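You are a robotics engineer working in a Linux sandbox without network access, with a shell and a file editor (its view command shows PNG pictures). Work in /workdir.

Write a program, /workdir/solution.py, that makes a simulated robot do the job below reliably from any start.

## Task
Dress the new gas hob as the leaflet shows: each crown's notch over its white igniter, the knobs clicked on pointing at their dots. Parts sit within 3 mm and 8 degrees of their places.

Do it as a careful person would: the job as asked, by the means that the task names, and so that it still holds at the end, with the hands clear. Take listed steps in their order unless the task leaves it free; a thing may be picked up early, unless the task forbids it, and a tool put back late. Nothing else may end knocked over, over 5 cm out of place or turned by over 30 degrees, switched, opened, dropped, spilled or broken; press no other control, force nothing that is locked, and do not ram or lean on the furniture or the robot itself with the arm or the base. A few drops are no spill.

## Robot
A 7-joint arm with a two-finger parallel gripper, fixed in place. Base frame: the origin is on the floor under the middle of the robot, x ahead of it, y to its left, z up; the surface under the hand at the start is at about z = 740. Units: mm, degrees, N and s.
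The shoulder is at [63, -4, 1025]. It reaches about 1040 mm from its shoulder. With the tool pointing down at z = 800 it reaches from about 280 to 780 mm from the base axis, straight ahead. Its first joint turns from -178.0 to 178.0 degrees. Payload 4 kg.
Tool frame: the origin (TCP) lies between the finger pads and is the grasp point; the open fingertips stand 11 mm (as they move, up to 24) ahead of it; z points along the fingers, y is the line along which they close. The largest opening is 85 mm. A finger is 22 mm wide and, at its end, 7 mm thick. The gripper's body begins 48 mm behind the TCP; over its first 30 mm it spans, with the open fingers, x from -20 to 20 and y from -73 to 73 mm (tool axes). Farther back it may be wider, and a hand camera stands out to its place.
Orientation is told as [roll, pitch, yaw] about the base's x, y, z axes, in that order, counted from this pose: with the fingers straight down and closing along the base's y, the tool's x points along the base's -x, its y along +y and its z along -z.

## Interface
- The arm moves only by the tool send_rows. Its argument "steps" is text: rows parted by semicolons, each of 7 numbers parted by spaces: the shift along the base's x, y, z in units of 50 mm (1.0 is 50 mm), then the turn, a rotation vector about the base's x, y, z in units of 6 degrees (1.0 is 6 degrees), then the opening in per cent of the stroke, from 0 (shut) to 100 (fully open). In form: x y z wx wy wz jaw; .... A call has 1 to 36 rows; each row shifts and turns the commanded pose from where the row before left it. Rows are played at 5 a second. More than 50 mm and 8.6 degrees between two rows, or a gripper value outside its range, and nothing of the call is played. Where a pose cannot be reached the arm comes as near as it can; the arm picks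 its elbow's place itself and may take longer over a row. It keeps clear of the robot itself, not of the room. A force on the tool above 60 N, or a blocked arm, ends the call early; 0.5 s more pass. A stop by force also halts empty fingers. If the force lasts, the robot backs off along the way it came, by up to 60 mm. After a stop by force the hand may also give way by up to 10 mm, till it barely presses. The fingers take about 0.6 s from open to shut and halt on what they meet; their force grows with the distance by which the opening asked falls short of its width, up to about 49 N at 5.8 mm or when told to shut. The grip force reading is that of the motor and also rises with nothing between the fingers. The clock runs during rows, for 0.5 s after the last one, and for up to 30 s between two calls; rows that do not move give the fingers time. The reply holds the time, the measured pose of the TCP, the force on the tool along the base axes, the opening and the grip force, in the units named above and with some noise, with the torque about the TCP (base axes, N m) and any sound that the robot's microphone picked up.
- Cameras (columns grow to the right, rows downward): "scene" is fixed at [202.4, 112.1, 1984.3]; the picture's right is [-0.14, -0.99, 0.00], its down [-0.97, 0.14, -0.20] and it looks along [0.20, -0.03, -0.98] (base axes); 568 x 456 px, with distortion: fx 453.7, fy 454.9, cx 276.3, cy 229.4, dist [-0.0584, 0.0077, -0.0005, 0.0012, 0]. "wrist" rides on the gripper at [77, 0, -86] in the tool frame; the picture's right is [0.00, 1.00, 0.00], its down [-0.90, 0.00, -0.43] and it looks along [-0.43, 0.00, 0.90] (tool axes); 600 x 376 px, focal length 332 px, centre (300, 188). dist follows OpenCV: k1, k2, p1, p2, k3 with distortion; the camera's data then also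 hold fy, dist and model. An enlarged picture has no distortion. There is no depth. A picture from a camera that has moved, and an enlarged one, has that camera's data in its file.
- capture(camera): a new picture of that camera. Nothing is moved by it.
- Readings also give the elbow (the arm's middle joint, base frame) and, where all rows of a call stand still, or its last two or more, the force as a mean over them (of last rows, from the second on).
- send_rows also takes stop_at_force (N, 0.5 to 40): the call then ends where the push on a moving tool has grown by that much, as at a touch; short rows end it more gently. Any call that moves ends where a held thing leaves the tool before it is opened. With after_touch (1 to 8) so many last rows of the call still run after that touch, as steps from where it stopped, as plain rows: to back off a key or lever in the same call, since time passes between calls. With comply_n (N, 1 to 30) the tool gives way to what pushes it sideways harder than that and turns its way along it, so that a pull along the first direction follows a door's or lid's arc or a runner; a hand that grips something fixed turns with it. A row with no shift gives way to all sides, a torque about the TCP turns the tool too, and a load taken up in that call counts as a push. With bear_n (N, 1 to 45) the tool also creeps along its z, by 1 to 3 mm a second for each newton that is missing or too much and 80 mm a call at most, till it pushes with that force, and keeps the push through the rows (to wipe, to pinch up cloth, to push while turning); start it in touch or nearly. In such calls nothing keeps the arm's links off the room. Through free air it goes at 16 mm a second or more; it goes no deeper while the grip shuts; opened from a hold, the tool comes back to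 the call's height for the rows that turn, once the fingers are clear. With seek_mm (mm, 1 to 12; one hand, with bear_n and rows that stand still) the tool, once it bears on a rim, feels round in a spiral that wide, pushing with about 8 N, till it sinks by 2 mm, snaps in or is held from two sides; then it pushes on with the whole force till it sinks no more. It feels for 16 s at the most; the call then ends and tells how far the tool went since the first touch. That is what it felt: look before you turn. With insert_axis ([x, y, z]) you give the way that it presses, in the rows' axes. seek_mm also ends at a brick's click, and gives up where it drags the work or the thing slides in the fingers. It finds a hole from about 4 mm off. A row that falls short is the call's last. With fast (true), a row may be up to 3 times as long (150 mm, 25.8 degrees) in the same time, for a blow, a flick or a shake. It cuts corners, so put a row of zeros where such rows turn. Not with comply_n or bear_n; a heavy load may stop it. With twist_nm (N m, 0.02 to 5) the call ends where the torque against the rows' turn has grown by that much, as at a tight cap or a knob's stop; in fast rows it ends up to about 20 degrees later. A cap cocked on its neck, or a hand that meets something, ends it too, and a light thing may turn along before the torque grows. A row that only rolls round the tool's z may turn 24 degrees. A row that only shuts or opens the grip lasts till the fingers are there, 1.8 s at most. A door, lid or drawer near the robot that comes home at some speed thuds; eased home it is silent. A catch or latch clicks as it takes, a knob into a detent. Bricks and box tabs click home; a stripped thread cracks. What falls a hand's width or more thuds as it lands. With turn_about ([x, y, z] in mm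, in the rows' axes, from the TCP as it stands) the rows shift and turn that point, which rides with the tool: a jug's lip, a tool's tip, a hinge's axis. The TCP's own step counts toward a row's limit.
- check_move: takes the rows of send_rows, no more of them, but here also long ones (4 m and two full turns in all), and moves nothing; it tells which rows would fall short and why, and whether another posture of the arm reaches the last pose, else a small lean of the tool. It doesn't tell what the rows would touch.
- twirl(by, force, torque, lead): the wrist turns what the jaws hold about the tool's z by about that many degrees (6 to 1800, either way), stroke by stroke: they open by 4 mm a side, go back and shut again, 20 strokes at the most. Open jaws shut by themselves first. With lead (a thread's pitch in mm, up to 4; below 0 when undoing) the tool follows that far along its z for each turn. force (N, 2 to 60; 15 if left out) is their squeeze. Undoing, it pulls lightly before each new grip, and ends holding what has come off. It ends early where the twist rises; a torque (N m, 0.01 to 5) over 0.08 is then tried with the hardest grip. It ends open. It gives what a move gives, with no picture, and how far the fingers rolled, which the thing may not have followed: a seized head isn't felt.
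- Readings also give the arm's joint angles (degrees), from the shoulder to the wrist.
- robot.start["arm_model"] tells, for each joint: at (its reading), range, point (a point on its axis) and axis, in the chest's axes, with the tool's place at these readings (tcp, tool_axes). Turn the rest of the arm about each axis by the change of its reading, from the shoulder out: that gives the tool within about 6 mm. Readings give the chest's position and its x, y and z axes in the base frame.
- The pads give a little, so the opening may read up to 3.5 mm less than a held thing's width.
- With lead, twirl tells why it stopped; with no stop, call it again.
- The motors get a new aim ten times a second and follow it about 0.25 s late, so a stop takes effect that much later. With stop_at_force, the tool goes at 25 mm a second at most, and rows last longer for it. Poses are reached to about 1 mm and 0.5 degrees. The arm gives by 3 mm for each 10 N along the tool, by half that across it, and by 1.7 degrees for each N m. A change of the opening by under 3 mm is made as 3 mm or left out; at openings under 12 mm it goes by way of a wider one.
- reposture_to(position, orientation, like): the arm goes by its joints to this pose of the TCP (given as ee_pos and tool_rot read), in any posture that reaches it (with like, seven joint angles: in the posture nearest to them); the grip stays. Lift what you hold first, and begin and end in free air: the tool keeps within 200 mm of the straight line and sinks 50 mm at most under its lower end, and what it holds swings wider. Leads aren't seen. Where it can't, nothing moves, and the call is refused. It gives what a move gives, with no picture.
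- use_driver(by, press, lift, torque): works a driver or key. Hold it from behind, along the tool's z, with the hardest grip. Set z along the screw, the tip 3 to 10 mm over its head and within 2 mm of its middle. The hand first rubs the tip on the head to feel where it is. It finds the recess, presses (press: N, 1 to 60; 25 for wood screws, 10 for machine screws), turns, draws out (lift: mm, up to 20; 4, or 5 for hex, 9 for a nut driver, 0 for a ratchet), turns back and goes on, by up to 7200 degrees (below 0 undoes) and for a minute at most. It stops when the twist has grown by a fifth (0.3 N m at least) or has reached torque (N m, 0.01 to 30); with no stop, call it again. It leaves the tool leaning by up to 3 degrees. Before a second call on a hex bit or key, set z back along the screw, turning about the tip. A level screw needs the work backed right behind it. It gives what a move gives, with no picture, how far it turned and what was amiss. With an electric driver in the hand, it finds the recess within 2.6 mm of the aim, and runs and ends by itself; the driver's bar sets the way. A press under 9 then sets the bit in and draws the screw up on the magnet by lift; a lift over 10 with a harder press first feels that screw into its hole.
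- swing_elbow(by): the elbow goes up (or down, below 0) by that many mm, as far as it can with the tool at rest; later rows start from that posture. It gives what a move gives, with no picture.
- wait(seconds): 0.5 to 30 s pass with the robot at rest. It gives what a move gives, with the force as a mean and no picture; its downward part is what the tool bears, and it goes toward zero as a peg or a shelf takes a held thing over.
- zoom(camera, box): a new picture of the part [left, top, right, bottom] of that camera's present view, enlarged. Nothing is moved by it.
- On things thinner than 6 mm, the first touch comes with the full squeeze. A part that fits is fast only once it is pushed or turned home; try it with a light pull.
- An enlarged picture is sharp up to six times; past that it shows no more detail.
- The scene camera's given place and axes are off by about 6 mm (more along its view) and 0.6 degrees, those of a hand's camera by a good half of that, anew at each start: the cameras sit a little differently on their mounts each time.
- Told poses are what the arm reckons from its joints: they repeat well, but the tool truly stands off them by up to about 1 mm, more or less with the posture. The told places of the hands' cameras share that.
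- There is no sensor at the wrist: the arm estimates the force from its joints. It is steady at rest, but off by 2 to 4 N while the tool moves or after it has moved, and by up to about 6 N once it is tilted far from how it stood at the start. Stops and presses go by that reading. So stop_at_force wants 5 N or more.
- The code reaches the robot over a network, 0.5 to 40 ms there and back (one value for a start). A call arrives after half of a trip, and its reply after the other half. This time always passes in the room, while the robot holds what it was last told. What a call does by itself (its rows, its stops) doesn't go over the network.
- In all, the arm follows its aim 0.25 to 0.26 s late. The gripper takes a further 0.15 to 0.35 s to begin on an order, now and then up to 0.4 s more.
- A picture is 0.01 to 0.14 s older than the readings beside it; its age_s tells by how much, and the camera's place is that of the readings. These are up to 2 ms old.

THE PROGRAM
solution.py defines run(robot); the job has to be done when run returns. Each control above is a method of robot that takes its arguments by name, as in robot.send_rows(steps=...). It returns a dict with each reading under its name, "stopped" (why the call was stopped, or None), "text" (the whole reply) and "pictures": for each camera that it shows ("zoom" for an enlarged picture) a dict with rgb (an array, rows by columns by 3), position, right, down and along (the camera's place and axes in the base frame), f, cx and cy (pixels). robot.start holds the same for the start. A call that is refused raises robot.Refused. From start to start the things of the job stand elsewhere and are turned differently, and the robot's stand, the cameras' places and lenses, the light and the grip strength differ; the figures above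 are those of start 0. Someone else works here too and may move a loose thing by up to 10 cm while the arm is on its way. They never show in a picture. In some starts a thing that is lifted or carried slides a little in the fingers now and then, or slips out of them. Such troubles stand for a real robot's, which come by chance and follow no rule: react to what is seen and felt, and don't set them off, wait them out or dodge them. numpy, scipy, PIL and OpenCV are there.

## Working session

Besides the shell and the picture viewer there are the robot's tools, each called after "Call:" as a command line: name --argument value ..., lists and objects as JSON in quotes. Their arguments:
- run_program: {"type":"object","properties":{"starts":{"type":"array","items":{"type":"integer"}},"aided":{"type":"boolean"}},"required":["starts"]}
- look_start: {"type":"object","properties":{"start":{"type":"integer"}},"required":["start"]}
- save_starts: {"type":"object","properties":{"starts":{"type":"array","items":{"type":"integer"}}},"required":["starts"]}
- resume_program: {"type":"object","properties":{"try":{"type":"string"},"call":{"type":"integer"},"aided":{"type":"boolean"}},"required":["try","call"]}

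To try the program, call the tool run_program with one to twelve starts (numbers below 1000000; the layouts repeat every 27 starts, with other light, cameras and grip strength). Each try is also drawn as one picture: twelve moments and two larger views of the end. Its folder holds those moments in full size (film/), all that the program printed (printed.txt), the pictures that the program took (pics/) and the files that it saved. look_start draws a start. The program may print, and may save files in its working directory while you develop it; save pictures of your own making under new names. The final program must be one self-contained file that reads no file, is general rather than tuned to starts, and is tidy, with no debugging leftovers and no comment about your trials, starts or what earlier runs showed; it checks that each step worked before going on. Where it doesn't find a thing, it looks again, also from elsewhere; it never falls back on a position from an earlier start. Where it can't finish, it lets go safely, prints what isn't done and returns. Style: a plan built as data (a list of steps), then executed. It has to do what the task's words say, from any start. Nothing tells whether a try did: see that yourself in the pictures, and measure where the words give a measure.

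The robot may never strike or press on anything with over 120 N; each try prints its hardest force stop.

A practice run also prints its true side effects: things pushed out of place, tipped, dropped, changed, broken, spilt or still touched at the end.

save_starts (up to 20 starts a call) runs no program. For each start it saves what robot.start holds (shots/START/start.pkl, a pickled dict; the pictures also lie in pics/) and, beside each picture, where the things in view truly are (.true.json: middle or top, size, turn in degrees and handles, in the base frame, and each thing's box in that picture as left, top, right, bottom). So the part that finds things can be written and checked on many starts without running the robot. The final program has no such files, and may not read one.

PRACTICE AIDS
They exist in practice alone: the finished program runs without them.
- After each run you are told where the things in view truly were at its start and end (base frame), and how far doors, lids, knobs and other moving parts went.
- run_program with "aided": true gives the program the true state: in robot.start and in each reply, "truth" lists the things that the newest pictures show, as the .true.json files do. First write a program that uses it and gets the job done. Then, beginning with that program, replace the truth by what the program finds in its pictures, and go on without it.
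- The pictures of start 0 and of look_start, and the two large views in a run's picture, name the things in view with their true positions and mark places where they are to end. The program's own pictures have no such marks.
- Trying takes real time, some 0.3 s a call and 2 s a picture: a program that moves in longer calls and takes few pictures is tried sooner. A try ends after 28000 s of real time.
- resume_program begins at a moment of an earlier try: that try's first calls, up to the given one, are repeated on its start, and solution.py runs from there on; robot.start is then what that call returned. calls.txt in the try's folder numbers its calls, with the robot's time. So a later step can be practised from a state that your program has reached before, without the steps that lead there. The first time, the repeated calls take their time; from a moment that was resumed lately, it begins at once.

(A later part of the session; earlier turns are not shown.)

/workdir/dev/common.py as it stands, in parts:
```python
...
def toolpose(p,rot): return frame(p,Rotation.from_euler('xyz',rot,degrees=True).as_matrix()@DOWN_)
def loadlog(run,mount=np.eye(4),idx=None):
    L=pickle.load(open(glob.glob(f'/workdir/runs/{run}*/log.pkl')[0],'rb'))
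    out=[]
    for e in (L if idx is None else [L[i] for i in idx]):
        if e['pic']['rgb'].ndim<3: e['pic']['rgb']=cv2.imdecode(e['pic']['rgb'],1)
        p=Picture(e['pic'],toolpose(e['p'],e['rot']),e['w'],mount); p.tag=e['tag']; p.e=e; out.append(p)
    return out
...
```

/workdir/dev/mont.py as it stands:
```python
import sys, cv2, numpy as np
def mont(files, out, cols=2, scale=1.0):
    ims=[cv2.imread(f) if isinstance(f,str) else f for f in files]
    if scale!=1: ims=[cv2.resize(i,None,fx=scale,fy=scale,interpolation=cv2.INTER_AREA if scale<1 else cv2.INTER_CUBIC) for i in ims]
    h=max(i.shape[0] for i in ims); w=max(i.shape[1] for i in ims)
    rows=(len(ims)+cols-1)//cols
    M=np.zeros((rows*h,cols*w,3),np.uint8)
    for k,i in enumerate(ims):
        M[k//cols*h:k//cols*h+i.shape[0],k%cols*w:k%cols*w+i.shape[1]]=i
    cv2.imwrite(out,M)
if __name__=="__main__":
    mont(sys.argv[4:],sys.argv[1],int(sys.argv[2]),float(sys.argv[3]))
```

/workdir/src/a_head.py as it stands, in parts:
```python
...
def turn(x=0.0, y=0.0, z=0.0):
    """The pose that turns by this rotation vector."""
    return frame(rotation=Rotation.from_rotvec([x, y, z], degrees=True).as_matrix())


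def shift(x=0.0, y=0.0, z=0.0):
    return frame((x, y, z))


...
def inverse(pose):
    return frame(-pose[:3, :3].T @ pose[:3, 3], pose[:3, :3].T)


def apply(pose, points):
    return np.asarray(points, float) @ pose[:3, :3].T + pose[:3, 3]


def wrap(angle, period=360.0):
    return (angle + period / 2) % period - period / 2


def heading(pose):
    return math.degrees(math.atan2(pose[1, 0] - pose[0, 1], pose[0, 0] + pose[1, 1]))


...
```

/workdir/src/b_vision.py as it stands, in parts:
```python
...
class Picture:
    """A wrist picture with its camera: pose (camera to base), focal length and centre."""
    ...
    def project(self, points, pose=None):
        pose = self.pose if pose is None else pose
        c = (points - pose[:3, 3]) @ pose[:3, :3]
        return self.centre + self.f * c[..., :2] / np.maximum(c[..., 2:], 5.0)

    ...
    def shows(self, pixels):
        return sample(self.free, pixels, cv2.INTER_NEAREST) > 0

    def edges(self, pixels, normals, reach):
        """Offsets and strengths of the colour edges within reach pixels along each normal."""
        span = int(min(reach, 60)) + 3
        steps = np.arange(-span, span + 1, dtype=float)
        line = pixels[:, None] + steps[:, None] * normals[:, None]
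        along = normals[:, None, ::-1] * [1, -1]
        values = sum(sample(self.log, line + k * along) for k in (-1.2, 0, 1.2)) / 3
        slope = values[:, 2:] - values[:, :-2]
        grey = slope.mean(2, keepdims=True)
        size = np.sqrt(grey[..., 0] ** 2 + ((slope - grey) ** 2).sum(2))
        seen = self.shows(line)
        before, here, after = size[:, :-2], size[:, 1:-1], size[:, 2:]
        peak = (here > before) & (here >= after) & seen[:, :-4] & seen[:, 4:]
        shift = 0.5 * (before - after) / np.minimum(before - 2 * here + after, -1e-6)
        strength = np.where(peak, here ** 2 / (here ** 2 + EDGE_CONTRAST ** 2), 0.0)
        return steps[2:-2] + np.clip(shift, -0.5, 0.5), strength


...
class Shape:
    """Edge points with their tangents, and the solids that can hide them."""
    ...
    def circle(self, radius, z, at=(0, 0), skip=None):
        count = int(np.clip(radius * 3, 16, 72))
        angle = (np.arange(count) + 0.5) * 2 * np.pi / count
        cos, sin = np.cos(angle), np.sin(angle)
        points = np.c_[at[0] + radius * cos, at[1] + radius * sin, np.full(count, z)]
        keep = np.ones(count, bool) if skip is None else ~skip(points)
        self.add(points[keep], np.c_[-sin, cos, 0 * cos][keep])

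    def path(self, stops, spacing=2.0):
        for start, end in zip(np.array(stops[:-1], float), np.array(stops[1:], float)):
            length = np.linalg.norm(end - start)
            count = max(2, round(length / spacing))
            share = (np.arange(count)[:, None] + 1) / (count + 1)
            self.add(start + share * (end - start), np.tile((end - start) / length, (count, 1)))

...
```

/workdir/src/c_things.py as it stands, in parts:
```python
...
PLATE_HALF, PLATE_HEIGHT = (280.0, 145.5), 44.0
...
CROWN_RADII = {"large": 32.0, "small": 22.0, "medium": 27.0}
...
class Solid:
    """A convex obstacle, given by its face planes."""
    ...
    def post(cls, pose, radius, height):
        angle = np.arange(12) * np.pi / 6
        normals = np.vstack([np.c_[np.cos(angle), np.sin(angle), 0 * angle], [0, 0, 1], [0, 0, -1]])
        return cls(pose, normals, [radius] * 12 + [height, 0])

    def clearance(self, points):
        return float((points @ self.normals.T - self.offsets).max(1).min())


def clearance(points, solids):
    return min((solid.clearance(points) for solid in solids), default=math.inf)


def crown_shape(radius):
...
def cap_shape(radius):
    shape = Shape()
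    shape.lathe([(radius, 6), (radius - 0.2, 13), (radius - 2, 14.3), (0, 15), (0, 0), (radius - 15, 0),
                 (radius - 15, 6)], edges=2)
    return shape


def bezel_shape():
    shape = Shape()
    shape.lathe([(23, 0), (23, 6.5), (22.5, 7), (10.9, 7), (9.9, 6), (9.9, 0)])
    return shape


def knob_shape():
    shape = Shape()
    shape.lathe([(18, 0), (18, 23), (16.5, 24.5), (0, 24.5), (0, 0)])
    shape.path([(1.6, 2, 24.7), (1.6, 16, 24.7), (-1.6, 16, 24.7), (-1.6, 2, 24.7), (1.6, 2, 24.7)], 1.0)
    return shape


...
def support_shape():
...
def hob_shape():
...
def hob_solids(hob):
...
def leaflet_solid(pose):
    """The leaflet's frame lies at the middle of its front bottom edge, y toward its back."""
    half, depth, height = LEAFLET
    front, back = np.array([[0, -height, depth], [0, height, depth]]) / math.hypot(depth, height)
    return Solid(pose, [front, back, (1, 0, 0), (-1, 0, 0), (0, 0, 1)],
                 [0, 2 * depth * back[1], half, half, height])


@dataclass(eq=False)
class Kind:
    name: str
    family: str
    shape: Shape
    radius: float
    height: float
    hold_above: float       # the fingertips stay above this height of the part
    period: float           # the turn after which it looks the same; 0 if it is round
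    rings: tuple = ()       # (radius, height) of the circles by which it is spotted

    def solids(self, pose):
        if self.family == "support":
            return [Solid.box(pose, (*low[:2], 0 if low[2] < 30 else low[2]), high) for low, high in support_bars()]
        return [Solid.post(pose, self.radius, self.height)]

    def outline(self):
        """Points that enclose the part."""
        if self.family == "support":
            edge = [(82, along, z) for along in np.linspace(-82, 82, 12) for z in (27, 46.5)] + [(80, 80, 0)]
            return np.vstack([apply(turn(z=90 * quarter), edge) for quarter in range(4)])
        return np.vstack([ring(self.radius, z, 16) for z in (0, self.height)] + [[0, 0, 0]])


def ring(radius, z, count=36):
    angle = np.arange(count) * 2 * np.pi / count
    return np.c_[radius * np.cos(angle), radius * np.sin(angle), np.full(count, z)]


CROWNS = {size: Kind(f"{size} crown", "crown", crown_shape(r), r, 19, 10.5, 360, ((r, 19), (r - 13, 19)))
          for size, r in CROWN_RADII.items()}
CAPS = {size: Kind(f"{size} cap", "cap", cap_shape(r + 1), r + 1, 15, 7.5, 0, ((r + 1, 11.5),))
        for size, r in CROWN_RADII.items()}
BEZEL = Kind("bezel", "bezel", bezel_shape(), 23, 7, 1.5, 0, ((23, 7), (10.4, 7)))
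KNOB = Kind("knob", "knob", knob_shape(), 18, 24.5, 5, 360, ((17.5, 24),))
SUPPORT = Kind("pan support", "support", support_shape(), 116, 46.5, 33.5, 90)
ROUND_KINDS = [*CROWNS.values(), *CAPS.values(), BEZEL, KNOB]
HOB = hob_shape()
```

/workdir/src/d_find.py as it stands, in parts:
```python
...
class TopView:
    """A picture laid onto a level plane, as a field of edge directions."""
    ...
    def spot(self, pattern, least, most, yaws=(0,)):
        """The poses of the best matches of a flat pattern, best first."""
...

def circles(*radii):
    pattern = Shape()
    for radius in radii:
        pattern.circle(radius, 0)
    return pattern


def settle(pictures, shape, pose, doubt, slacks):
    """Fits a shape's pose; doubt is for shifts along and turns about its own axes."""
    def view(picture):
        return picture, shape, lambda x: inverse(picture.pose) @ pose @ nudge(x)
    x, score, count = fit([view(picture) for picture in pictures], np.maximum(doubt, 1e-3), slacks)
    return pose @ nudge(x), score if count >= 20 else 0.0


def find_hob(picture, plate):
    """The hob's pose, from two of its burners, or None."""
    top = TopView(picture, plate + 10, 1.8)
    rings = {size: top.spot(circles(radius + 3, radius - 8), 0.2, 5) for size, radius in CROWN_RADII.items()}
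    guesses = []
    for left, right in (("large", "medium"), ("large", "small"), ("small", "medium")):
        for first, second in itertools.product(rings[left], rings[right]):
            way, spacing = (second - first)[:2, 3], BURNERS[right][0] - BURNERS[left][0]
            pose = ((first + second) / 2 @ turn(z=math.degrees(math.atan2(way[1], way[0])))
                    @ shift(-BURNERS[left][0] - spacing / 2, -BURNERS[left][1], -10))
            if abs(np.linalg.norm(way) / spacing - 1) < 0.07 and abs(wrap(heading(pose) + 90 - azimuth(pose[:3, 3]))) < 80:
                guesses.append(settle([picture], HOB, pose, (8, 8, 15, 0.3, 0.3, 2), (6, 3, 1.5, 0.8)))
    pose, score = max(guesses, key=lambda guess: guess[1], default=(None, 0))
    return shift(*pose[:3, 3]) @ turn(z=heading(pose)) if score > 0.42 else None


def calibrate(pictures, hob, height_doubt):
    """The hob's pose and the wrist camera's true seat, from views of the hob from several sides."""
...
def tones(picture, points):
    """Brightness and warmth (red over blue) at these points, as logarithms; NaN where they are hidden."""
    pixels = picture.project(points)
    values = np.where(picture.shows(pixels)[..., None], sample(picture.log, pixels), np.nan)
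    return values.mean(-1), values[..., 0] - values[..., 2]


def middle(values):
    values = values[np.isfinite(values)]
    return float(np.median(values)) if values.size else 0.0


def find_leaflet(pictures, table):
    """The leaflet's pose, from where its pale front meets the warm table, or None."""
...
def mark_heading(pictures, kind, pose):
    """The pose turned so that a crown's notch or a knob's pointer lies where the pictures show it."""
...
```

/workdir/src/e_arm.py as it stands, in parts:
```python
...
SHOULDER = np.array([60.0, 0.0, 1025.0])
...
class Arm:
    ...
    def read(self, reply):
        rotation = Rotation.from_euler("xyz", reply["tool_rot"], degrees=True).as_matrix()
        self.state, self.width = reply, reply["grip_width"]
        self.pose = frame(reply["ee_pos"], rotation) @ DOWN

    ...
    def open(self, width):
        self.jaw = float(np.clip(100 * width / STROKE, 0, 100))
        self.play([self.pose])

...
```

Call:
run_program --starts '[0,4,8,9,10,12]' --aided true

```text
start 0: the program ran to its end; ended at 45 s after 23 calls; force stops 0; side effects: none; picture: runs/011_start0/film.png
truly, at the start (base frame, mm): large burner crown middle [435.0, -342.0, 749.0], turned 12.0 degrees; small burner crown middle [453.0, -242.0, 749.0], turned 4.0 degrees; medium burner crown middle [306.0, -283.0, 749.0], turned 137.0 degrees; large burner cap middle [680.0, -299.0, 747.0], turned -166.0 degrees; small burner cap middle [349.0, -365.0, 747.0], turned 2.0 degrees; medium burner cap middle [464.0, -493.0, 747.0], turned 52.0 degrees; brass knob bezel middle [636.0, -57.0, 744.0], turned 65.0 degrees; brass knob bezel middle [683.0, 37.0, 744.0], turned 158.0 degrees; brass knob bezel middle [650.0, -202.0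, 744.0], turned -13.0 degrees; pan support middle [402.0, 483.0, 763.0], turned 89.0 degrees; pan support middle [646.0, 522.0, 763.0], turned -19.0 degrees; pan support middle [716.0, 283.0, 763.0], turned 22.0 degrees; hob knob middle [706.0, -114.0, 752.0], turned 145.0 degrees; hob knob middle [559.0, -274.0, 752.0], turned -35.0 degrees; hob knob middle [631.0, -384.0, 752.0], turned 148.0 degrees; gas hob middle [441.0, 80.0, 772.0], turned -90.0 degrees
truly, at the end (base frame, mm): large burner crown middle [435.0, -342.0, 749.0], turned 12.0 degrees; small burner crown middle [453.0, -242.0, 749.0], turned 4.0 degrees; medium burner crown middle [306.0, -283.0, 749.0], turned 137.0 degrees; large burner cap middle [680.0, -299.0, 747.0], turned -166.0 degrees; small burner cap middle [349.0, -365.0, 747.0], turned 2.0 degrees; medium burner cap middle [464.0, -493.0, 747.0], turned 52.0 degrees; brass knob bezel middle [683.0, 37.0, 744.0], turned 158.0 degrees; brass knob bezel middle [650.0, -202.0, 744.0], turned -13.0 degrees; pan support middle [402.0, 483.0, 763.0], turned 89.0 degrees; pan support middle [646.0, 522.0, 763.0], turned -19.0 degrees; pan support middle [716.0, 283.0, 763.0], turned 22.0 degrees; hob knob middle [706.0, -114.0, 752.0], turned 145.0 degrees; hob knob middle [559.0, -274.0, 752.0], turned -35.0 degrees; hob knob middle [631.0, -384.0, 752.0], turned 148.0 degrees; gas hob middle [441.0, 80.0, 772.0], turned -90.0 degrees; gas hob leaflet middle [850.0, -69.0, 873.0], turned -91.0 degrees

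start 4: the program ran to its end; ended at 52 s after 28 calls; force stops 0; side effects: none; picture: runs/011_start4/film.png
truly, at the start (base frame, mm): large burner crown middle [117.0, -505.0, 749.0], turned 129.0 degrees; small burner crown middle [149.0, -596.0, 749.0], turned 95.0 degrees; medium burner crown middle [-4.0, -427.0, 749.0], turned 109.0 degrees; large burner cap middle [16.0, -542.0, 747.0], turned 139.0 degrees; small burner cap middle [-70.0, -494.0, 747.0], turned -15.0 degrees; medium burner cap middle [52.0, -674.0, 747.0], turned 47.0 degrees; brass knob bezel middle [493.0, -510.0, 744.0], turned -140.0 degrees; brass knob bezel middle [523.0, -411.0, 744.0], turned -34.0 degrees; brass knob bezel middle [427.0, -467.0, 744.0], turned -34.0 degrees; pan support middle [630.0, 104.0, 763.0], turned 36.0 degrees; pan support middle [865.0, -64.0, 763.0], turned -30.0 degrees; pan support middle [756.0, -368.0, 763.0], turned 151.0 degrees; hob knob middle [354.0, -570.0, 752.0], turned -174.0 degrees; hob knob middle [313.0, -623.0, 752.0], turned 66.0 degrees; hob knob middle [192.0, -692.0, 752.0], turned 34.0 degrees; gas hob middle [368.0, -255.0, 772.0], turned -135.0 degrees
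truly, at the end (base frame, mm): large burner crown middle [117.0, -505.0, 749.0], turned 129.0 degrees; small burner crown middle [149.0, -596.0, 749.0], turned 95.0 degrees; medium burner crown middle [-4.0, -427.0, 749.0], turned 109.0 degrees; large burner cap middle [16.0, -542.0, 747.0], turned 139.0 degrees; small burner cap middle [-70.0, -494.0, 747.0], turned -15.0 degrees; medium burner cap middle [52.0, -674.0, 747.0], turned 47.0 degrees; brass knob bezel middle [493.0, -510.0, 744.0], turned -140.0 degrees; pan support middle [630.0, 104.0, 763.0], turned 36.0 degrees; pan support middle [865.0, -64.0, 763.0], turned -30.0 degrees; pan support middle [756.0, -368.0, 763.0], turned 151.0 degrees; hob knob middle [354.0, -570.0, 752.0], turned -174.0 degrees; hob knob middle [313.0, -623.0, 752.0], turned 66.0 degrees; hob knob middle [192.0, -692.0, 752.0], turned 34.0 degrees; gas hob middle [368.0, -255.0, 772.0], turned -135.0 degrees; gas hob leaflet middle [505.0, -721.0, 873.0], turned -132.0 degrees

start 8: the program ran to its end; ended at 41 s after 21 calls; force stops 0; side effects: none; picture: runs/011_start8/film.png
truly, at the start (base frame, mm): large burner crown middle [522.0, -326.0, 749.0], turned 77.0 degrees; small burner crown middle [612.0, -366.0, 749.0], turned 58.0 degrees; medium burner crown middle [380.0, -317.0, 749.0], turned 63.0 degrees; large burner cap middle [576.0, -487.0, 747.0], turned -17.0 degrees; small burner cap middle [779.0, -485.0, 747.0], turned -16.0 degrees; medium burner cap middle [391.0, -416.0, 747.0], turned -178.0 degrees; brass knob bezel middle [708.0, 58.0, 744.0], turned -144.0 degrees; brass knob bezel middle [696.0, -24.0, 744.0], turned -90.0 degrees; brass knob bezel middle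 [680.0, -117.0, 744.0], turned -108.0 degrees; pan support middle [435.0, 487.0, 763.0], turned 107.0 degrees; pan support middle [690.0, 448.0, 763.0], turned 177.0 degrees; pan support middle [833.0, 233.0, 763.0], turned -90.0 degrees; hob knob middle [671.0, -195.0, 752.0], turned 97.0 degrees; hob knob middle [685.0, -260.0, 752.0], turned -14.0 degrees; hob knob middle [679.0, -388.0, 752.0], turned -98.0 degrees; gas hob middle [491.0, 30.0, 772.0], turned -90.0 degrees
truly, at the end (base frame, mm): large burner crown middle [522.0, -326.0, 749.0], turned 77.0 degrees; small burner crown middle [612.0, -366.0, 749.0], turned 58.0 degrees; medium burner crown middle [380.0, -317.0, 749.0], turned 63.0 degrees; large burner cap middle [576.0, -487.0, 747.0], turned -17.0 degrees; small burner cap middle [779.0, -485.0, 747.0], turned -16.0 degrees; medium burner cap middle [391.0, -416.0, 747.0], turned -178.0 degrees; brass knob bezel middle [680.0, -117.0, 744.0], turned -108.0 degrees; pan support middle [435.0, 487.0, 763.0], turned 107.0 degrees; pan support middle [690.0, 448.0, 763.0], turned 177.0 degrees; pan support middle [833.0, 233.0, 763.0], turned -90.0 degrees; hob knob middle [671.0, -195.0, 752.0], turned 97.0 degrees; hob knob middle [685.0, -260.0, 752.0], turned -14.0 degrees; hob knob middle [679.0, -388.0, 752.0], turned -98.0 degrees; gas hob middle [491.0, 30.0, 772.0], turned -90.0 degrees; gas hob leaflet middle [890.0, -187.0, 873.0], turned -92.0 degrees

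start 9: the program ran to its end; ended at 41 s after 22 calls; force stops 0; side effects: none; picture: runs/011_start9/film.png
truly, at the start (base frame, mm): large burner crown middle [433.0, -313.0, 749.0], turned -89.0 degrees; small burner crown middle [519.0, -365.0, 749.0], turned 46.0 degrees; medium burner crown middle [425.0, -414.0, 749.0], turned 125.0 degrees; large burner cap middle [597.0, -463.0, 747.0], turned -70.0 degrees; small burner cap middle [524.0, -573.0, 747.0], turned 101.0 degrees; medium burner cap middle [390.0, -528.0, 747.0], turned 11.0 degrees; brass knob bezel middle [675.0, 54.0, 744.0], turned 117.0 degrees; brass knob bezel middle [689.0, -36.0, 744.0], turned 22.0 degrees; brass knob bezel middle [701.0, -277.0, 744.0], turned -25.0 degrees; pan support middle [355.0, 496.0, 763.0], turned -91.0 degrees; pan support middle [681.0, 476.0, 763.0], turned -7.0 degrees; pan support middle [779.0, 238.0, 763.0], turned 23.0 degrees; hob knob middle [699.0, -178.0, 752.0], turned 153.0 degrees; hob knob middle [623.0, -334.0, 752.0], turned 33.0 degrees; hob knob middle [805.0, -414.0, 752.0], turned -101.0 degrees
truly, at the end (base frame, mm): large burner crown middle [433.0, -313.0, 749.0], turned -89.0 degrees; small burner crown middle [519.0, -365.0, 749.0], turned 46.0 degrees; medium burner crown middle [425.0, -414.0, 749.0], turned 125.0 degrees; large burner cap middle [597.0, -463.0, 747.0], turned -70.0 degrees; small burner cap middle [524.0, -573.0, 747.0], turned 101.0 degrees; medium burner cap middle [390.0, -528.0, 747.0], turned 11.0 degrees; brass knob bezel middle [675.0, 54.0, 744.0], turned 117.0 degrees; brass knob bezel middle [689.0, -36.0, 744.0], turned 22.0 degrees; pan support middle [355.0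, 496.0, 763.0], turned -91.0 degrees; pan support middle [681.0, 476.0, 763.0], turned -7.0 degrees; pan support middle [779.0, 238.0, 763.0], turned 23.0 degrees; hob knob middle [699.0, -178.0, 752.0], turned 153.0 degrees; hob knob middle [623.0, -334.0, 752.0], turned 33.0 degrees; gas hob middle [441.0, 30.0, 772.0], turned -90.0 degrees; gas hob leaflet middle [864.0, -142.0, 873.0], turned -89.0 degrees

start 10: the program ran to its end; ended at 43 s after 22 calls; force stops 0; side effects: none; picture: runs/011_start10/film.png
truly, at the start (base frame, mm): large burner crown middle [429.0, -174.0, 749.0], turned -27.0 degrees; small burner crown middle [603.0, -188.0, 749.0], turned 15.0 degrees; medium burner crown middle [307.0, -210.0, 749.0], turned 103.0 degrees; large burner cap middle [790.0, -327.0, 747.0], turned 59.0 degrees; small burner cap middle [525.0, -397.0, 747.0], turned 113.0 degrees; medium burner cap middle [427.0, -272.0, 747.0], turned 158.0 degrees; brass knob bezel middle [680.0, 207.0, 744.0], turned 110.0 degrees; brass knob bezel middle [690.0, 71.0, 744.0], turned 174.0 degrees; brass knob bezel middle [620.0, -276.0, 744.0], turned -7.0 degrees; pan support middle [387.0, 609.0, 763.0], turned 159.0 degrees; pan support middle [649.0, 622.0, 763.0], turned -156.0 degrees; pan support middle [716.0, 367.0, 763.0], turned -89.0 degrees; hob knob middle [700.0, -58.0, 752.0], turned 117.0 degrees; hob knob middle [688.0, -240.0, 752.0], turned -125.0 degrees; hob knob middle [535.0, -185.0, 752.0], turned 109.0 degrees
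truly, at the end (base frame, mm): large burner crown middle [429.0, -174.0, 749.0], turned -27.0 degrees; small burner crown middle [603.0, -188.0, 749.0], turned 15.0 degrees; medium burner crown middle [307.0, -210.0, 749.0], turned 103.0 degrees; large burner cap middle [790.0, -327.0, 747.0], turned 59.0 degrees; small burner cap middle [525.0, -397.0, 747.0], turned 113.0 degrees; medium burner cap middle [427.0, -272.0, 747.0], turned 158.0 degrees; brass knob bezel middle [680.0, 207.0, 744.0], turned 110.0 degrees; brass knob bezel middle [690.0, 71.0, 744.0], turned 174.0 degrees; brass knob bezel middle [620.0, -276.0, 744.0], turned -7.0 degrees; pan support middle [387.0, 609.0, 763.0], turned 159.0 degrees; pan support middle [649.0, 622.0, 763.0], turned -156.0 degrees; pan support middle [716.0, 367.0, 763.0], turned -89.0 degrees; hob knob middle [700.0, -58.0, 752.0], turned 117.0 degrees; hob knob middle [688.0, -240.0, 752.0], turned -125.0 degrees; hob knob middle [535.0, -185.0, 752.0], turned 109.0 degrees; gas hob middle [441.0, 180.0, 772.0], turned -90.0 degrees

start 12: the program ran to its end; ended at 47 s after 24 calls; force stops 0; side effects: none; picture: runs/011_start12/film.png
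truly, at the start (base frame, mm): large burner crown middle [444.0, -267.0, 749.0], turned -58.0 degrees; small burner crown middle [540.0, -275.0, 749.0], turned -148.0 degrees; medium burner crown middle [296.0, -291.0, 749.0], turned 91.0 degrees; large burner cap middle [607.0, -422.0, 747.0], turned 59.0 degrees; small burner cap middle [322.0, -409.0, 747.0], turned -33.0 degrees; medium burner cap middle [479.0, -387.0, 747.0], turned -17.0 degrees; brass knob bezel middle [654.0, 51.0, 744.0], turned -177.0 degrees; brass knob bezel middle [692.0, -110.0, 744.0], turned 129.0 degrees; brass knob bezel middle [641.0, -190.0, 744.0], turned 122.0 degrees; pan support middle [439.0, 576.0, 763.0], turned 25.0 degrees; pan support middle [686.0, 498.0, 763.0], turned 86.0 degrees; pan support middle [811.0, 251.0, 763.0], turned 33.0 degrees; hob knob middle [667.0, -262.0, 752.0], turned -180.0 degrees; hob knob middle [625.0, -336.0, 752.0], turned -92.0 degrees; hob knob middle [711.0, -434.0, 752.0], turned -46.0 degrees
truly, at the end (base frame, mm): large burner crown middle [444.0, -267.0, 749.0], turned -58.0 degrees; small burner crown middle [540.0, -275.0, 749.0], turned -148.0 degrees; medium burner crown middle [296.0, -291.0, 749.0], turned 91.0 degrees; large burner cap middle [607.0, -422.0, 747.0], turned 59.0 degrees; small burner cap middle [322.0, -409.0, 747.0], turned -33.0 degrees; medium burner cap middle [479.0, -387.0, 747.0], turned -17.0 degrees; brass knob bezel middle [654.0, 51.0, 744.0], turned -177.0 degrees; brass knob bezel middle [692.0, -110.0, 744.0], turned 129.0 degrees; brass knob bezel middle [641.0, -190.0, 744.0], turned 122.0 degrees; pan support middle [439.0, 576.0, 763.0], turned 25.0 degrees; pan support middle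 [686.0, 498.0, 763.0], turned 86.0 degrees; pan support middle [811.0, 251.0, 763.0], turned 33.0 degrees; hob knob middle [667.0, -262.0, 752.0], turned -180.0 degrees; gas hob middle [441.0, 80.0, 772.0], turned -90.0 degrees; gas hob leaflet middle [850.0, -133.0, 873.0], turned -93.0 degrees
```

```bash
cd /workdir/dev; cat > m7.py <<'E'
from common import *
import time
D={}
for run in ['010_start1']+[f'011_start{s}/' for s in (0,4,8,9,10,12)]:
    P=loadlog(run.rstrip('/')+'/..'+'/'+run.rstrip('/') if 0 else run.rstrip('/')) if 0 else None
    L=run.rstrip('/')
    import common
    P=loadlog(L+'/.') if 0 else None
    Lg=pickle.load(open(f'/workdir/runs/{L}/log.pkl','rb')); P=[]
    for e in Lg:
        e['pic']['rgb']=cv2.imdecode(e['pic']['rgb'],1); p=Picture(e['pic'],toolpose(e['p'],e['rot']),e['w']); p.e=e; P.append(p)
    touch=float([l for l in open(f'/workdir/runs/{L}/trace.txt') if 'touch' in l and '#' in l][0].split()[2])
    T={}
    for p in P:
        for t in p.e['truth']: T[(t['name'],tuple(t['centre']))]=t
    t0=time.time()
    hob=find_hob(P[-7],784)
    h1,m1,s1=calibrate(P[-7:],hob,8)
    hob[2,3]=touch
    h2,m2,s2=calibrate(P[-7:],hob,0.05)
    th=[t for t in T.values() if t['name']=='gas hob'][0]
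    rv=lambda m:np.r_[m[:3,3],Rotation.from_matrix(m[:3,:3]).as_rotvec(degrees=True)]
    print(L,touch,'free',h1[:3,3]-th['centre']-[0,0,12],round(s1,2),'touch',h2[:3,3]-th['centre']-[0,0,12],round(heading(h2)-th['yaw'],2),rv(m2),round(s2,2),round(time.time()-t0,1))
    for p in P: p.pose=p.told@m2
    t0=time.time(); lf=find_leaflet(P[-6:-3],h2@shift(z=-44))
    tl=[t for t in T.values() if 'leaflet' in t['name']]
    print('   leaflet',None if lf is None else (apply(lf,(0,96,0)),round(heading(lf),1)),[(t['centre'],t['yaw']) for t in tl],round(time.time()-t0,1))
    D[L]=(h2,m2,list(T.values()),lf)
pickle.dump(D,open('cal.pkl','wb'))
E
python m7.py; sed -i "s#glob.glob(f'/workdir/runs/{run}\*/log.pkl')\[0\]#sorted(glob.glob(f'/workdir/runs/{run}*/log.pkl'),key=len)[0]#" common.py; grep -n "def loadlog" -A2 common.py
```

```text
010_start1 784.4 free [-1.32 -0.06  0.69] 0.64 touch [-1.32 -0.06  0.41] 0.07 [-0.54  0.92 -0.78 -0.03  0.11  0.01] 0.64 2.4
   leaflet (array([752.35, 528.65, 740.73]), -40.9) [] 2.5
011_start0 784.0 free [-2.01 -0.77 -0.26] 0.64 touch [-2.01 -0.77 -0.  ] 0.02 [-0.32 -4.23  5.97  0.29  0.03  0.04] 0.64 2.3
   leaflet (array([850.01, -67.62, 739.67]), -90.0) [] 2.4
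011_start4 784.2 free [-0.63  0.2   0.01] 0.59 touch [-0.63  0.2   0.2 ] -0.02 [-0.05 -0.29 -2.12  0.02  0.13  0.05] 0.59 2.2
   leaflet (array([ 506.03, -725.5 ,  740.38]), -133.0) [] 2.5
011_start8 785.2 free [ 0.09 -1.04  2.41] 0.6 touch [ 0.11 -1.04  1.22] -0.02 [ 2.18  2.48  5.94  0.08 -0.11  0.35] 0.6 2.3
   leaflet (array([ 892.  , -184.54,  741.51]), -92.0) [] 2.5
011_start9 784.4 free [-1.22 -0.12 -0.13] 0.56 touch [-1.22 -0.12  0.39] 0.0 [ 2.03  2.68  1.6   0.22  0.15 -0.29] 0.56 2.1
   leaflet (array([ 865.77, -138.08,  740.08]), -90.0) [] 2.5
011_start10 784.7 free [ 0.05 -0.36  1.02] 0.61 touch [ 0.05 -0.36  0.7 ] -0.11 [-1.47  5.05 -2.84 -0.12  0.07  0.02] 0.61 2.2
   leaflet (array([856.71, -24.14, 741.07]), -90.1) [] 2.5
011_start12 784.7 free [-0.09  1.32  1.05] 0.65 touch [-0.08  1.33  0.71] 0.02 [ 0.17 -1.69 -0.95 -0.31  0.04 -0.21] 0.65 2.3
   leaflet (array([ 851.96, -131.85,  740.75]), -92.0) [] 2.7
7:def loadlog(run,mount=np.eye(4),idx=None):
8-    L=pickle.load(open(sorted(glob.glob(f'/workdir/runs/{run}*/log.pkl'),key=len)[0],'rb'))
9-    out=[]
```

```bash
cd /workdir; python - <<'E'
p='src/c_things.py'; s=open(p).read()
s=s.replace("""    rings: tuple = ()       # (radius, height) of the circles by which it is spotted
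""","""    pattern: Shape          # the edges of its top, by which it is spotted
    face: np.ndarray        # points of its top that show its colour
    mark: tuple = ()        # x and y values that span its notch or pointer
    count: int = 1
""")
i=s.index("CROWNS = {size")
s=s[:i]+'''def circles(z, *radii):
    pattern = Shape()
    for radius in radii:
        pattern.circle(radius, z)
    return pattern


def square_frame():
    pattern = Shape()
    for half in (72, 82):
        pattern.path([(half, half, 35), (-half, half, 35), (-half, -half, 35), (half, -half, 35), (half, half, 35)], 4)
    return pattern


CROWNS = {size: Kind(f"{size} crown", "crown", crown_shape(r), r, 19, 10.5, 360, circles(19, r, r - 13),
                     ring(r - 8, 19), ((-2.5, 0, 2.5), (4.5 - r, 3.2 - r, 2 - r)))
          for size, r in CROWN_RADII.items()}
CAPS = {size: Kind(f"{size} cap", "cap", cap_shape(r + 1), r + 1, 15, 6.5, 0, circles(11, r + 1), ring(r - 3, 14))
        for size, r in CROWN_RADII.items()}
BEZEL = Kind("bezel", "bezel", bezel_shape(), 23, 7, 1.2, 0, circles(6, 23, 10.4), ring(17, 7), count=3)
KNOB = Kind("knob", "knob", knob_shape(), 18, 24.5, 9, 360, circles(23, 17.8), ring(13, 24.5),
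            ((-0.8, 0.8), (6, 9, 12, 14)), count=3)
SUPPORT = Kind("pan support", "support", support_shape(), 116, 46.5, 33.5, 90, square_frame(),
               np.vstack([apply(turn(z=90 * side), [(77, y, 36.5) for y in range(-70, 71, 10)]
                                + [(x, 0, 46.5) for x in range(28, 70, 5)]) for side in range(4)]), count=3)
KINDS = [*CROWNS.values(), *CAPS.values(), BEZEL, KNOB, SUPPORT]
HOB = hob_shape()
'''
open(p,'w').write(s)
p='src/d_find.py'; s=open(p).read()
i=s.index("def circles(");j=s.index("def settle(")
s=s[:i]+s[j:]
s=s.replace("circles(radius + 3, radius - 8)","circles(0, radius + 3, radius - 8)")
open(p,'w').write(s)
E
cat > dev/m8.py <<'E'
from common import *
import time
D=pickle.load(open('cal.pkl','rb'))
NAME={'large burner crown':'large crown','small burner crown':'small crown','medium burner crown':'medium crown','large burner cap':'large cap','small burner cap':'small cap','medium burner cap':'medium cap','brass knob bezel':'bezel','hob knob':'knob','pan support':'pan support'}
R=[]
for L,(hob,m,T,lf) in D.items():
    P=loadlog(L,m)[-6:-3]; table=hob[2,3]-44; t0=time.time()
    for pi,p in enumerate(P):
        for k in KINDS:
            z=k.pattern.points[0,2]; big=k is SUPPORT
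            top=TopView(p,table+z,3 if big else 1.6)
            for g in top.spot(k.pattern,0.15,8,range(0,90,3) if big else (0,)):
                g=g@shift(z=-z)
                q=apply(inverse(hob),g[:3,3])
                if abs(q[0])<280 and abs(q[1])<145: continue
                g,s=settle([p],k.shape,g,(4,4,0,0,0,3 if big else 0),(3,1.5,.8))
                near=[t for t in T if np.hypot(*(g[:2,3]-t['centre'][:2]))<12 and t['name'] in NAME]
                lab=NAME[near[0]['name']] if near else 'none'
                fl,fw=map(middle,tones(p,apply(g,k.face)))
                sl,sw=map(middle,tones(p,apply(g,ring(60 if big else k.radius+12,0))))
                ye=None
                if k.mark and lab==k.name:
                    g2,ev=mark_heading([p],k,g); ye=(round(wrap(heading(g2)-near[0]['yaw'])),round(ev,2))
                R.append((k.name,lab,s,fl-sl,fw,sw,L,pi,np.hypot(*(g[:2,3]-near[0]['centre'][:2])) if near else 0,ye,g[:2,3]))
    print(L,time.time()-t0)
pickle.dump(R,open('R.pkl','wb'))
for k in KINDS:
    A=np.array([r[2:6]+(r[8],) for r in R if r[0]==k.name==r[1]])
    print(k.name,len(A),'min',A.min(0),'med',np.median(A,0),'max',A.max(0))
    if k.mark: print('    ',[r[9] for r in R if r[0]==k.name==r[1]])
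    for r in sorted([r for r in R if r[0]==k.name!=r[1]],key=lambda r:-r[2])[:5]: print('      false',r[1],np.array(r[2:6]),r[6],r[7])
E
cd dev; python m8.py
```

```text
010_start1 4.359824895858765
011_start0 4.857833385467529
011_start4 3.9903929233551025
011_start8 4.599358320236206
011_start9 4.634342670440674
011_start10 4.380882501602173
011_start12 4.667518615722656
large crown 7 min [ 0.59  0.3  -0.07  0.29  0.28] med [0.67 0.36 0.03 0.39 0.72] max [0.77 0.46 0.16 0.54 1.86]
     [(1, np.float64(0.56)), (0, np.float64(0.58)), (0, np.float64(0.45)), (-2, np.float64(0.53)), (2, np.float64(0.56)), (0, np.float64(0.58)), (1, np.float64(0.59))]
      false none [0.46 0.11 0.18 0.18] 011_start0 1
      false none [0.43 0.1  0.04 0.04] 011_start10 1
      false none [0.43 0.01 0.05 0.05] 011_start12 1
      false none [0.42 0.08 0.04 0.04] 010_start1 1
      false none [ 0.42  0.08 -0.04 -0.05] 011_start8 1
small crown 7 min [ 0.56  0.31 -0.07  0.27  0.35] med [0.66 0.38 0.03 0.37 1.03] max [0.77 0.42 0.16 0.5  2.62]
     [(0, np.float64(0.56)), (-1, np.float64(0.58)), (1, np.float64(0.45)), (-1, np.float64(0.5)), (-1, np.float64(0.47)), (0, np.float64(0.57)), (1, np.float64(0.58))]
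      false bezel [0.66 0.11 0.75 0.47] 011_start4 2
      false bezel [0.65 0.53 0.09 0.44] 010_start1 1
      false bezel [0.65 0.5  0.42 0.33] 011_start8 1
      false bezel [0.64 0.4  0.68 0.41] 011_start9 1
      false bezel [0.63 0.32 0.3  0.41] 011_start10 2
medium crown 7 min [ 0.57  0.13 -0.06  0.32  0.5 ] med [0.61 0.19 0.04 0.4  0.86] max [0.68 0.33 0.18 0.54 1.74]
     [(1, np.float64(0.51)), (1, np.float64(0.56)), (-1, np.float64(0.42)), (0, np.float64(0.54)), (1, np.float64(0.41)), (-1, np.float64(0.55)), (-1, np.float64(0.57))]
      false none [ 0.46 -0.01  0.   -0.  ] 011_start9 1
      false none [0.46 0.02 0.05 0.05] 011_start12 1
      false none [ 0.46 -0.06  0.1   0.1 ] 011_start4 1
      false none [0.45 0.05 0.18 0.18] 011_start0 1
      false none [0.45 0.01 0.04 0.04] 011_start10 1
large cap 9 min [ 0.6  -1.02  0.    0.33  0.43] med [ 0.74 -0.86  0.08  0.43  1.06] max [ 0.82 -0.66  0.18  0.57  2.84]
      false large crown [ 0.9   0.35 -0.06  0.29] 011_start8 2
      false large crown [ 0.9   0.38 -0.02  0.37] 011_start9 2
      false large crown [0.89 0.46 0.05 0.41] 010_start1 2
      false large crown [0.88 0.3  0.1  0.46] 011_start4 2
      false large crown [0.86 0.33 0.18 0.54] 011_start0 2
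small cap 8 min [ 0.5  -0.98 -0.1   0.34  0.15] med [ 0.7  -0.89  0.08  0.42  1.15] max [ 0.86 -0.82  0.2   0.55  3.07]
      false bezel [0.96 0.49 0.41 0.33] 011_start8 1
      false bezel [0.96 0.54 0.1  0.44] 010_start1 1
      false bezel [0.94 0.6  0.44 0.4 ] 011_start9 1
      false bezel [0.94 0.36 0.32 0.49] 011_start4 1
      false bezel [0.94 0.4  0.03 0.41] 011_start10 1
medium cap 7 min [ 0.62 -0.97  0.01  0.33  0.25] med [ 0.77 -0.86  0.1   0.42  1.01] max [ 0.85 -0.76  0.2   0.57  2.45]
      false medium crown [0.88 0.3  0.01 0.39] 011_start9 2
      false medium crown [0.7  0.3  0.06 0.43] 010_start1 2
      false medium crown [ 0.67  0.22 -0.04  0.32] 011_start8 2
      false medium crown [0.66 0.15 0.06 0.4 ] 011_start12 2
      false medium crown [0.61 0.18 0.2  0.54] 011_start0 2
bezel 47 min [ 0.57 -0.61  0.01  0.32  0.23] med [0.76 0.08 0.71 0.42 1.21] max [0.92 0.6  0.97 0.57 3.05]
      false small crown [0.71 0.42 0.16 0.49] 011_start0 2
      false small crown [0.71 0.38 0.02 0.35] 011_start12 2
      false small crown [ 0.66  0.31 -0.07  0.27] 011_start8 2
      false small crown [0.66 0.38 0.02 0.37] 011_start10 2
      false small crown [0.64 0.35 0.04 0.39] 010_start1 2
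knob 31 min [ 0.48 -0.74 -0.1   0.29  0.19] med [ 0.58 -0.44  0.01  0.41  0.91] max [ 0.68 -0.22  0.14  0.55  3.3 ]
     [(-1, np.float64(0.98)), (3, np.float64(0.73)), (-1, np.float64(0.83)), (-3, np.float64(0.85)), (-1, np.float64(0.84)), (2, np.float64(0.84)), (-1, np.float64(0.7)), (-4, np.float64(0.85)), (2, np.float64(0.6)), (-1, np.float64(0.94)), (12, np.float64(0.9)), (-1, np.float64(0.67)), (0, np.float64(0.57)), (-3, np.float64(0.62)), (-1, np.float64(0.99)), (2, np.float64(0.65)), (-1, np.float64(0.83)), (2, np.float64(0.63)), (0, np.float64(0.99)), (-4, np.float64(0.9)), (0, np.float64(0.81)), (0, np.float64(0.78)), (-1, np.float64(0.99)), (2, np.float64(0.63)), (-1, np.float64(0.74)), (0, np.float64(0.55)), (3, np.float64(0.99)), (-1, np.float64(0.99)), (0, np.float64(0.66)), (1, np.float64(0.99)), (-1, np.float64(0.73))]
      false large crown [ 0.52 -0.74  0.21 -0.06] 011_start8 2
      false large crown [ 0.51 -0.77  0.27  0.01] 011_start9 2
      false large crown [ 0.5  -0.76  0.32  0.05] 010_start1 2
      false large crown [ 0.48 -0.61  0.4   0.12] 011_start4 2
      false none [ 0.47 -0.26  0.1   0.09] 011_start4 1
pan support 35 min [ 0.58 -1.   -0.04  0.31  0.19] med [ 0.76 -0.69  0.06  0.42  1.44] max [ 0.85 -0.57  0.16  0.56  4.78]
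      false none [ 0.52 -0.6   0.19  0.46] 011_start10 1
      false none [ 0.44 -0.62  0.13  0.43] 010_start1 0
      false none [ 0.42 -0.64  0.23  0.52] 011_start0 1
      false none [ 0.4  -0.66  0.05  0.39] 011_start10 1
      false none [ 0.39 -0.6   0.21  0.43] 010_start1 0
```

```bash
cd /workdir; python - <<'E'
p='src/d_find.py'; s=open(p).read()
s+='''

@dataclass(eq=False)
class Part:
    kind: Kind
    pose: np.ndarray
    belief: float = 1.0
    fitted: bool = False

    def overlaps(self, other):
        reach = sum(min(part.kind.radius, 60) for part in (self, other))
        return np.linalg.norm((self.pose - other.pose)[:2, 3]) < 0.8 * reach


class Scene:
    """What is known of the worktop: the hob, the leaflet and the parts."""

    def __init__(self, hob, pictures):
        self.hob, self.table, self.parts = hob, hob @ shift(z=-PLATE_HEIGHT), []
        self.leaflet = find_leaflet(pictures, self.table)
        band = apply(self.table, [(x, y, 0) for x in range(-440, 441, 20) for y in (215, 245, 275)])
        self.tone = [middle(values) for values in np.hstack([tones(picture, band) for picture in pictures])]

    def solids(self, without=None):
        solids = hob_solids(self.hob) + [Solid.post(shift(*SHOULDER[:2]), 70, SHOULDER[2] + 60)]
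        if self.leaflet is not None:
            solids.append(leaflet_solid(self.leaflet))
        return solids + [solid for part in self.parts if part is not without for solid in part.kind.solids(part.pose)]

    def over_hob(self, point):
        return bool((abs(apply(inverse(self.hob), point)[:2]) < PLATE_HALF).all())

    def loose(self, kind):
        return [part for part in self.parts if part.kind is kind and not part.fitted]

    def looks_like(self, pictures, kind, pose):
        light, warmth = np.hstack([tones(picture, apply(pose, kind.face)) for picture in pictures])
        return COLOURS[kind.family](middle(light) - self.tone[0], middle(warmth) - self.tone[1])

    def examine(self, pictures, kind, pose):
        """The part of this kind that lies near the pose, or None."""
        pictures = [picture for picture in pictures if picture.sees(kind, pose) > 0.45]
        if not pictures or not self.looks_like(pictures, kind, pose):
            return None
        pose, belief = settle(pictures, kind.shape, pose, (4, 4, 0, 0, 0, 3 * (kind is SUPPORT)), (3, 1.5, 0.8))
        if belief < (0.55 if kind is SUPPORT else 0.42):
            return None
        if kind.mark:
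            pose, evidence = mark_heading(pictures, kind, pose)
            belief = belief + 0.3 if evidence > 0.25 else 0
        around = np.hstack([tones(picture, apply(pose, ring(min(kind.radius + 12, 60), 0)))[1] for picture in pictures])
        on_table = (around > self.tone[1] - 0.2).sum() > 0.3 * np.isfinite(around).sum()
        return Part(kind, pose, belief) if belief and (on_table or self.over_hob(pose[:3, 3])) else None

    def guesses(self, picture, kind, level):
        """Poses at which something with this kind's outline seems to stand on the table or the hob."""
        z, large = kind.pattern.points[0, 2], kind is SUPPORT
        top = TopView(picture, level[2, 3] + z, 3 if large else 1.6)
        for pose in top.spot(kind.pattern, 0.2, 8, range(0, 90, 3) if large else (0,)):
            pose = pose @ shift(z=-z)
            sight = np.linspace(pose[:3, 3], picture.pose[:3, 3], 20)
            hidden = self.leaflet is not None and leaflet_solid(self.leaflet).clearance(sight) < 0
            if self.over_hob(pose[:3, 3]) == (level is self.hob) and not hidden:
                yield pose

    def scan(self, pictures, on_hob=()):
        """Brings the loose parts up to date; the kinds in on_hob are also sought on the hob's plate."""
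        found = []
        for kind, level in [(kind, self.table) for kind in KINDS] + [(kind, self.hob) for kind in on_hob]:
            if sum(part.fitted for part in self.parts if part.kind is kind) == kind.count:
                continue
            tried = []
            for picture in pictures:
                for pose in self.guesses(picture, kind, level):
                    if all(np.linalg.norm((pose - other)[:3, 3]) > 5 for other in tried):
                        tried.append(pose)
            found += filter(None, (self.examine(pictures, kind, pose) for pose in tried))
        unseen = [part for part in self.parts if not part.fitted]
        self.parts = [part for part in self.parts if part.fitted]
        found.sort(key=lambda part: -part.belief)
        unseen.sort(key=lambda part: max(picture.sees(part.kind, part.pose) for picture in pictures))
        for part in found + unseen:
            if (sum(other.kind is part.kind for other in self.parts) < part.kind.count
                    and not any(part.overlaps(other) for other in self.parts)):
                self.parts.append(part)
        return [part for part in found if part in self.parts]
'''
open(p,'w').write(s)
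p='src/b_vision.py'; s=open(p).read()
s=s.replace('''    def edges(self''','''    def sees(self, kind, pose):
        """The share of a part's top that is in the picture."""
        return float(self.shows(self.project(apply(pose, kind.face))).mean())

    def edges(self''')
open(p,'w').write(s)
p='src/c_things.py'; s=open(p).read()
s=s.replace('''HOB = hob_shape()
''','''HOB = hob_shape()

# Each family's brightness and warmth, as compared with the table's.
COLOURS = {"crown": lambda light, warmth: light > -0.5 and warmth < -0.1,
           "cap": lambda light, warmth: light < -0.25 and warmth < -0.1,
           "bezel": lambda light, warmth: light + warmth > -0.5,
           "knob": lambda light, warmth: light < 0.1 and warmth < -0.1,
           "support": lambda light, warmth: light < -0.2}
''')
open(p,'w').write(s)
E
cat > dev/m9.py <<'E'
from common import *
import time
D=pickle.load(open('cal.pkl','rb'))
NAME={'large burner crown':'large crown','small burner crown':'small crown','medium burner crown':'medium crown','large burner cap':'large cap','small burner cap':'small cap','medium burner cap':'medium cap','brass knob bezel':'bezel','hob knob':'knob','pan support':'pan support'}
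for L,(hob,m,T,lf) in D.items():
    P=loadlog(L,m); S=Scene(hob,P[-6:-3]); t0=time.time()
    for label,pics in (('survey',P[-6:-3]),('a',P[-3:-2]),('b',P[-2:-1]),('c',P[-1:])):
        f=S.scan(pics,on_hob=() if label=='survey' else KINDS); bad=[]; E=[]
        for q in f:
            near=[t for t in T if np.hypot(*(q.pose[:2,3]-t['centre'][:2]))<12 and NAME.get(t['name'])==q.kind.name]
            if not near: bad.append((q.kind.name,apply(inverse(hob),q.pose[:3,3]).round(),round(q.belief,2)))
            else: E.append((np.hypot(*(q.pose[:2,3]-near[0]['centre'][:2])),abs(wrap(heading(q.pose)-near[0]['yaw'],q.kind.period)) if q.kind.period else 0))
        print(L,label,len(f),len(S.parts),np.max(E,0) if E else '',bad,round(time.time()-t0,1))
E
cd dev; python m9.py
```

```text
010_start1 survey 15 15 [1.63 3.  ] [] 3.6
010_start1 a 2 15 [1.36 0.  ] [] 4.7
010_start1 b 2 15 [0.74 0.  ] [] 5.7
010_start1 c 2 15 [0.96 0.  ] [('bezel', array([-177.,   45.,    0.]), 0.42)] 6.8
011_start0 survey 15 15 [1.71 2.  ] [] 4.1
011_start0 a 3 15 [0.96 0.  ] [('large crown', array([178.,  46.,   0.]), 0.81)] 5.1
011_start0 b 2 15 [1.54 4.  ] [] 6.1
011_start0 c 2 15 [1.29 0.  ] [('bezel', array([-178.,   45.,    0.]), 0.43)] 7.0
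011_start4 survey 15 15 [ 1.23 12.  ] [] 3.4
011_start4 a 3 15 [1.01 0.  ] [] 4.6
011_start4 b 1 15 [1.01 0.  ] [] 5.8
011_start4 c 2 15 [1.6 0. ] [] 7.1
011_start8 survey 15 15 [2.33 2.  ] [] 4.5
011_start8 a 3 15 [2.43 0.  ] [] 5.4
011_start8 b 3 15 [2.66 1.  ] [] 6.3
011_start8 c 3 15 [3.59 2.  ] [] 7.2
011_start9 survey 15 15 [1.58 4.  ] [] 4.6
011_start9 a 3 15 [0.84 0.  ] [('small cap', array([-175.,   46.,   -0.]), 0.59)] 5.6
011_start9 b 1 15  [('small cap', array([-179.,   46.,   -0.]), 0.64)] 6.5
011_start9 c 2 15 [0.73 0.  ] [] 7.4
011_start10 survey 15 15 [2.99 2.  ] [] 4.4
011_start10 a 2 15 [1.68 0.02] [] 5.6
011_start10 b 1 15 [2.86 0.  ] [] 6.7
011_start10 c 2 15 [2.39 0.06] [] 7.8
011_start12 survey 15 15 [3.07 1.  ] [] 4.3
011_start12 a 3 15 [2.01 0.  ] [('large crown', array([178.,  46.,   0.]), 0.79), ('large cap', array([-173.,   46.,   -0.]), 0.57)] 5.3
011_start12 b 2 15 [1.57 1.  ] [] 6.2
011_start12 c 2 15 [2.05 0.  ] [] 7.1
```

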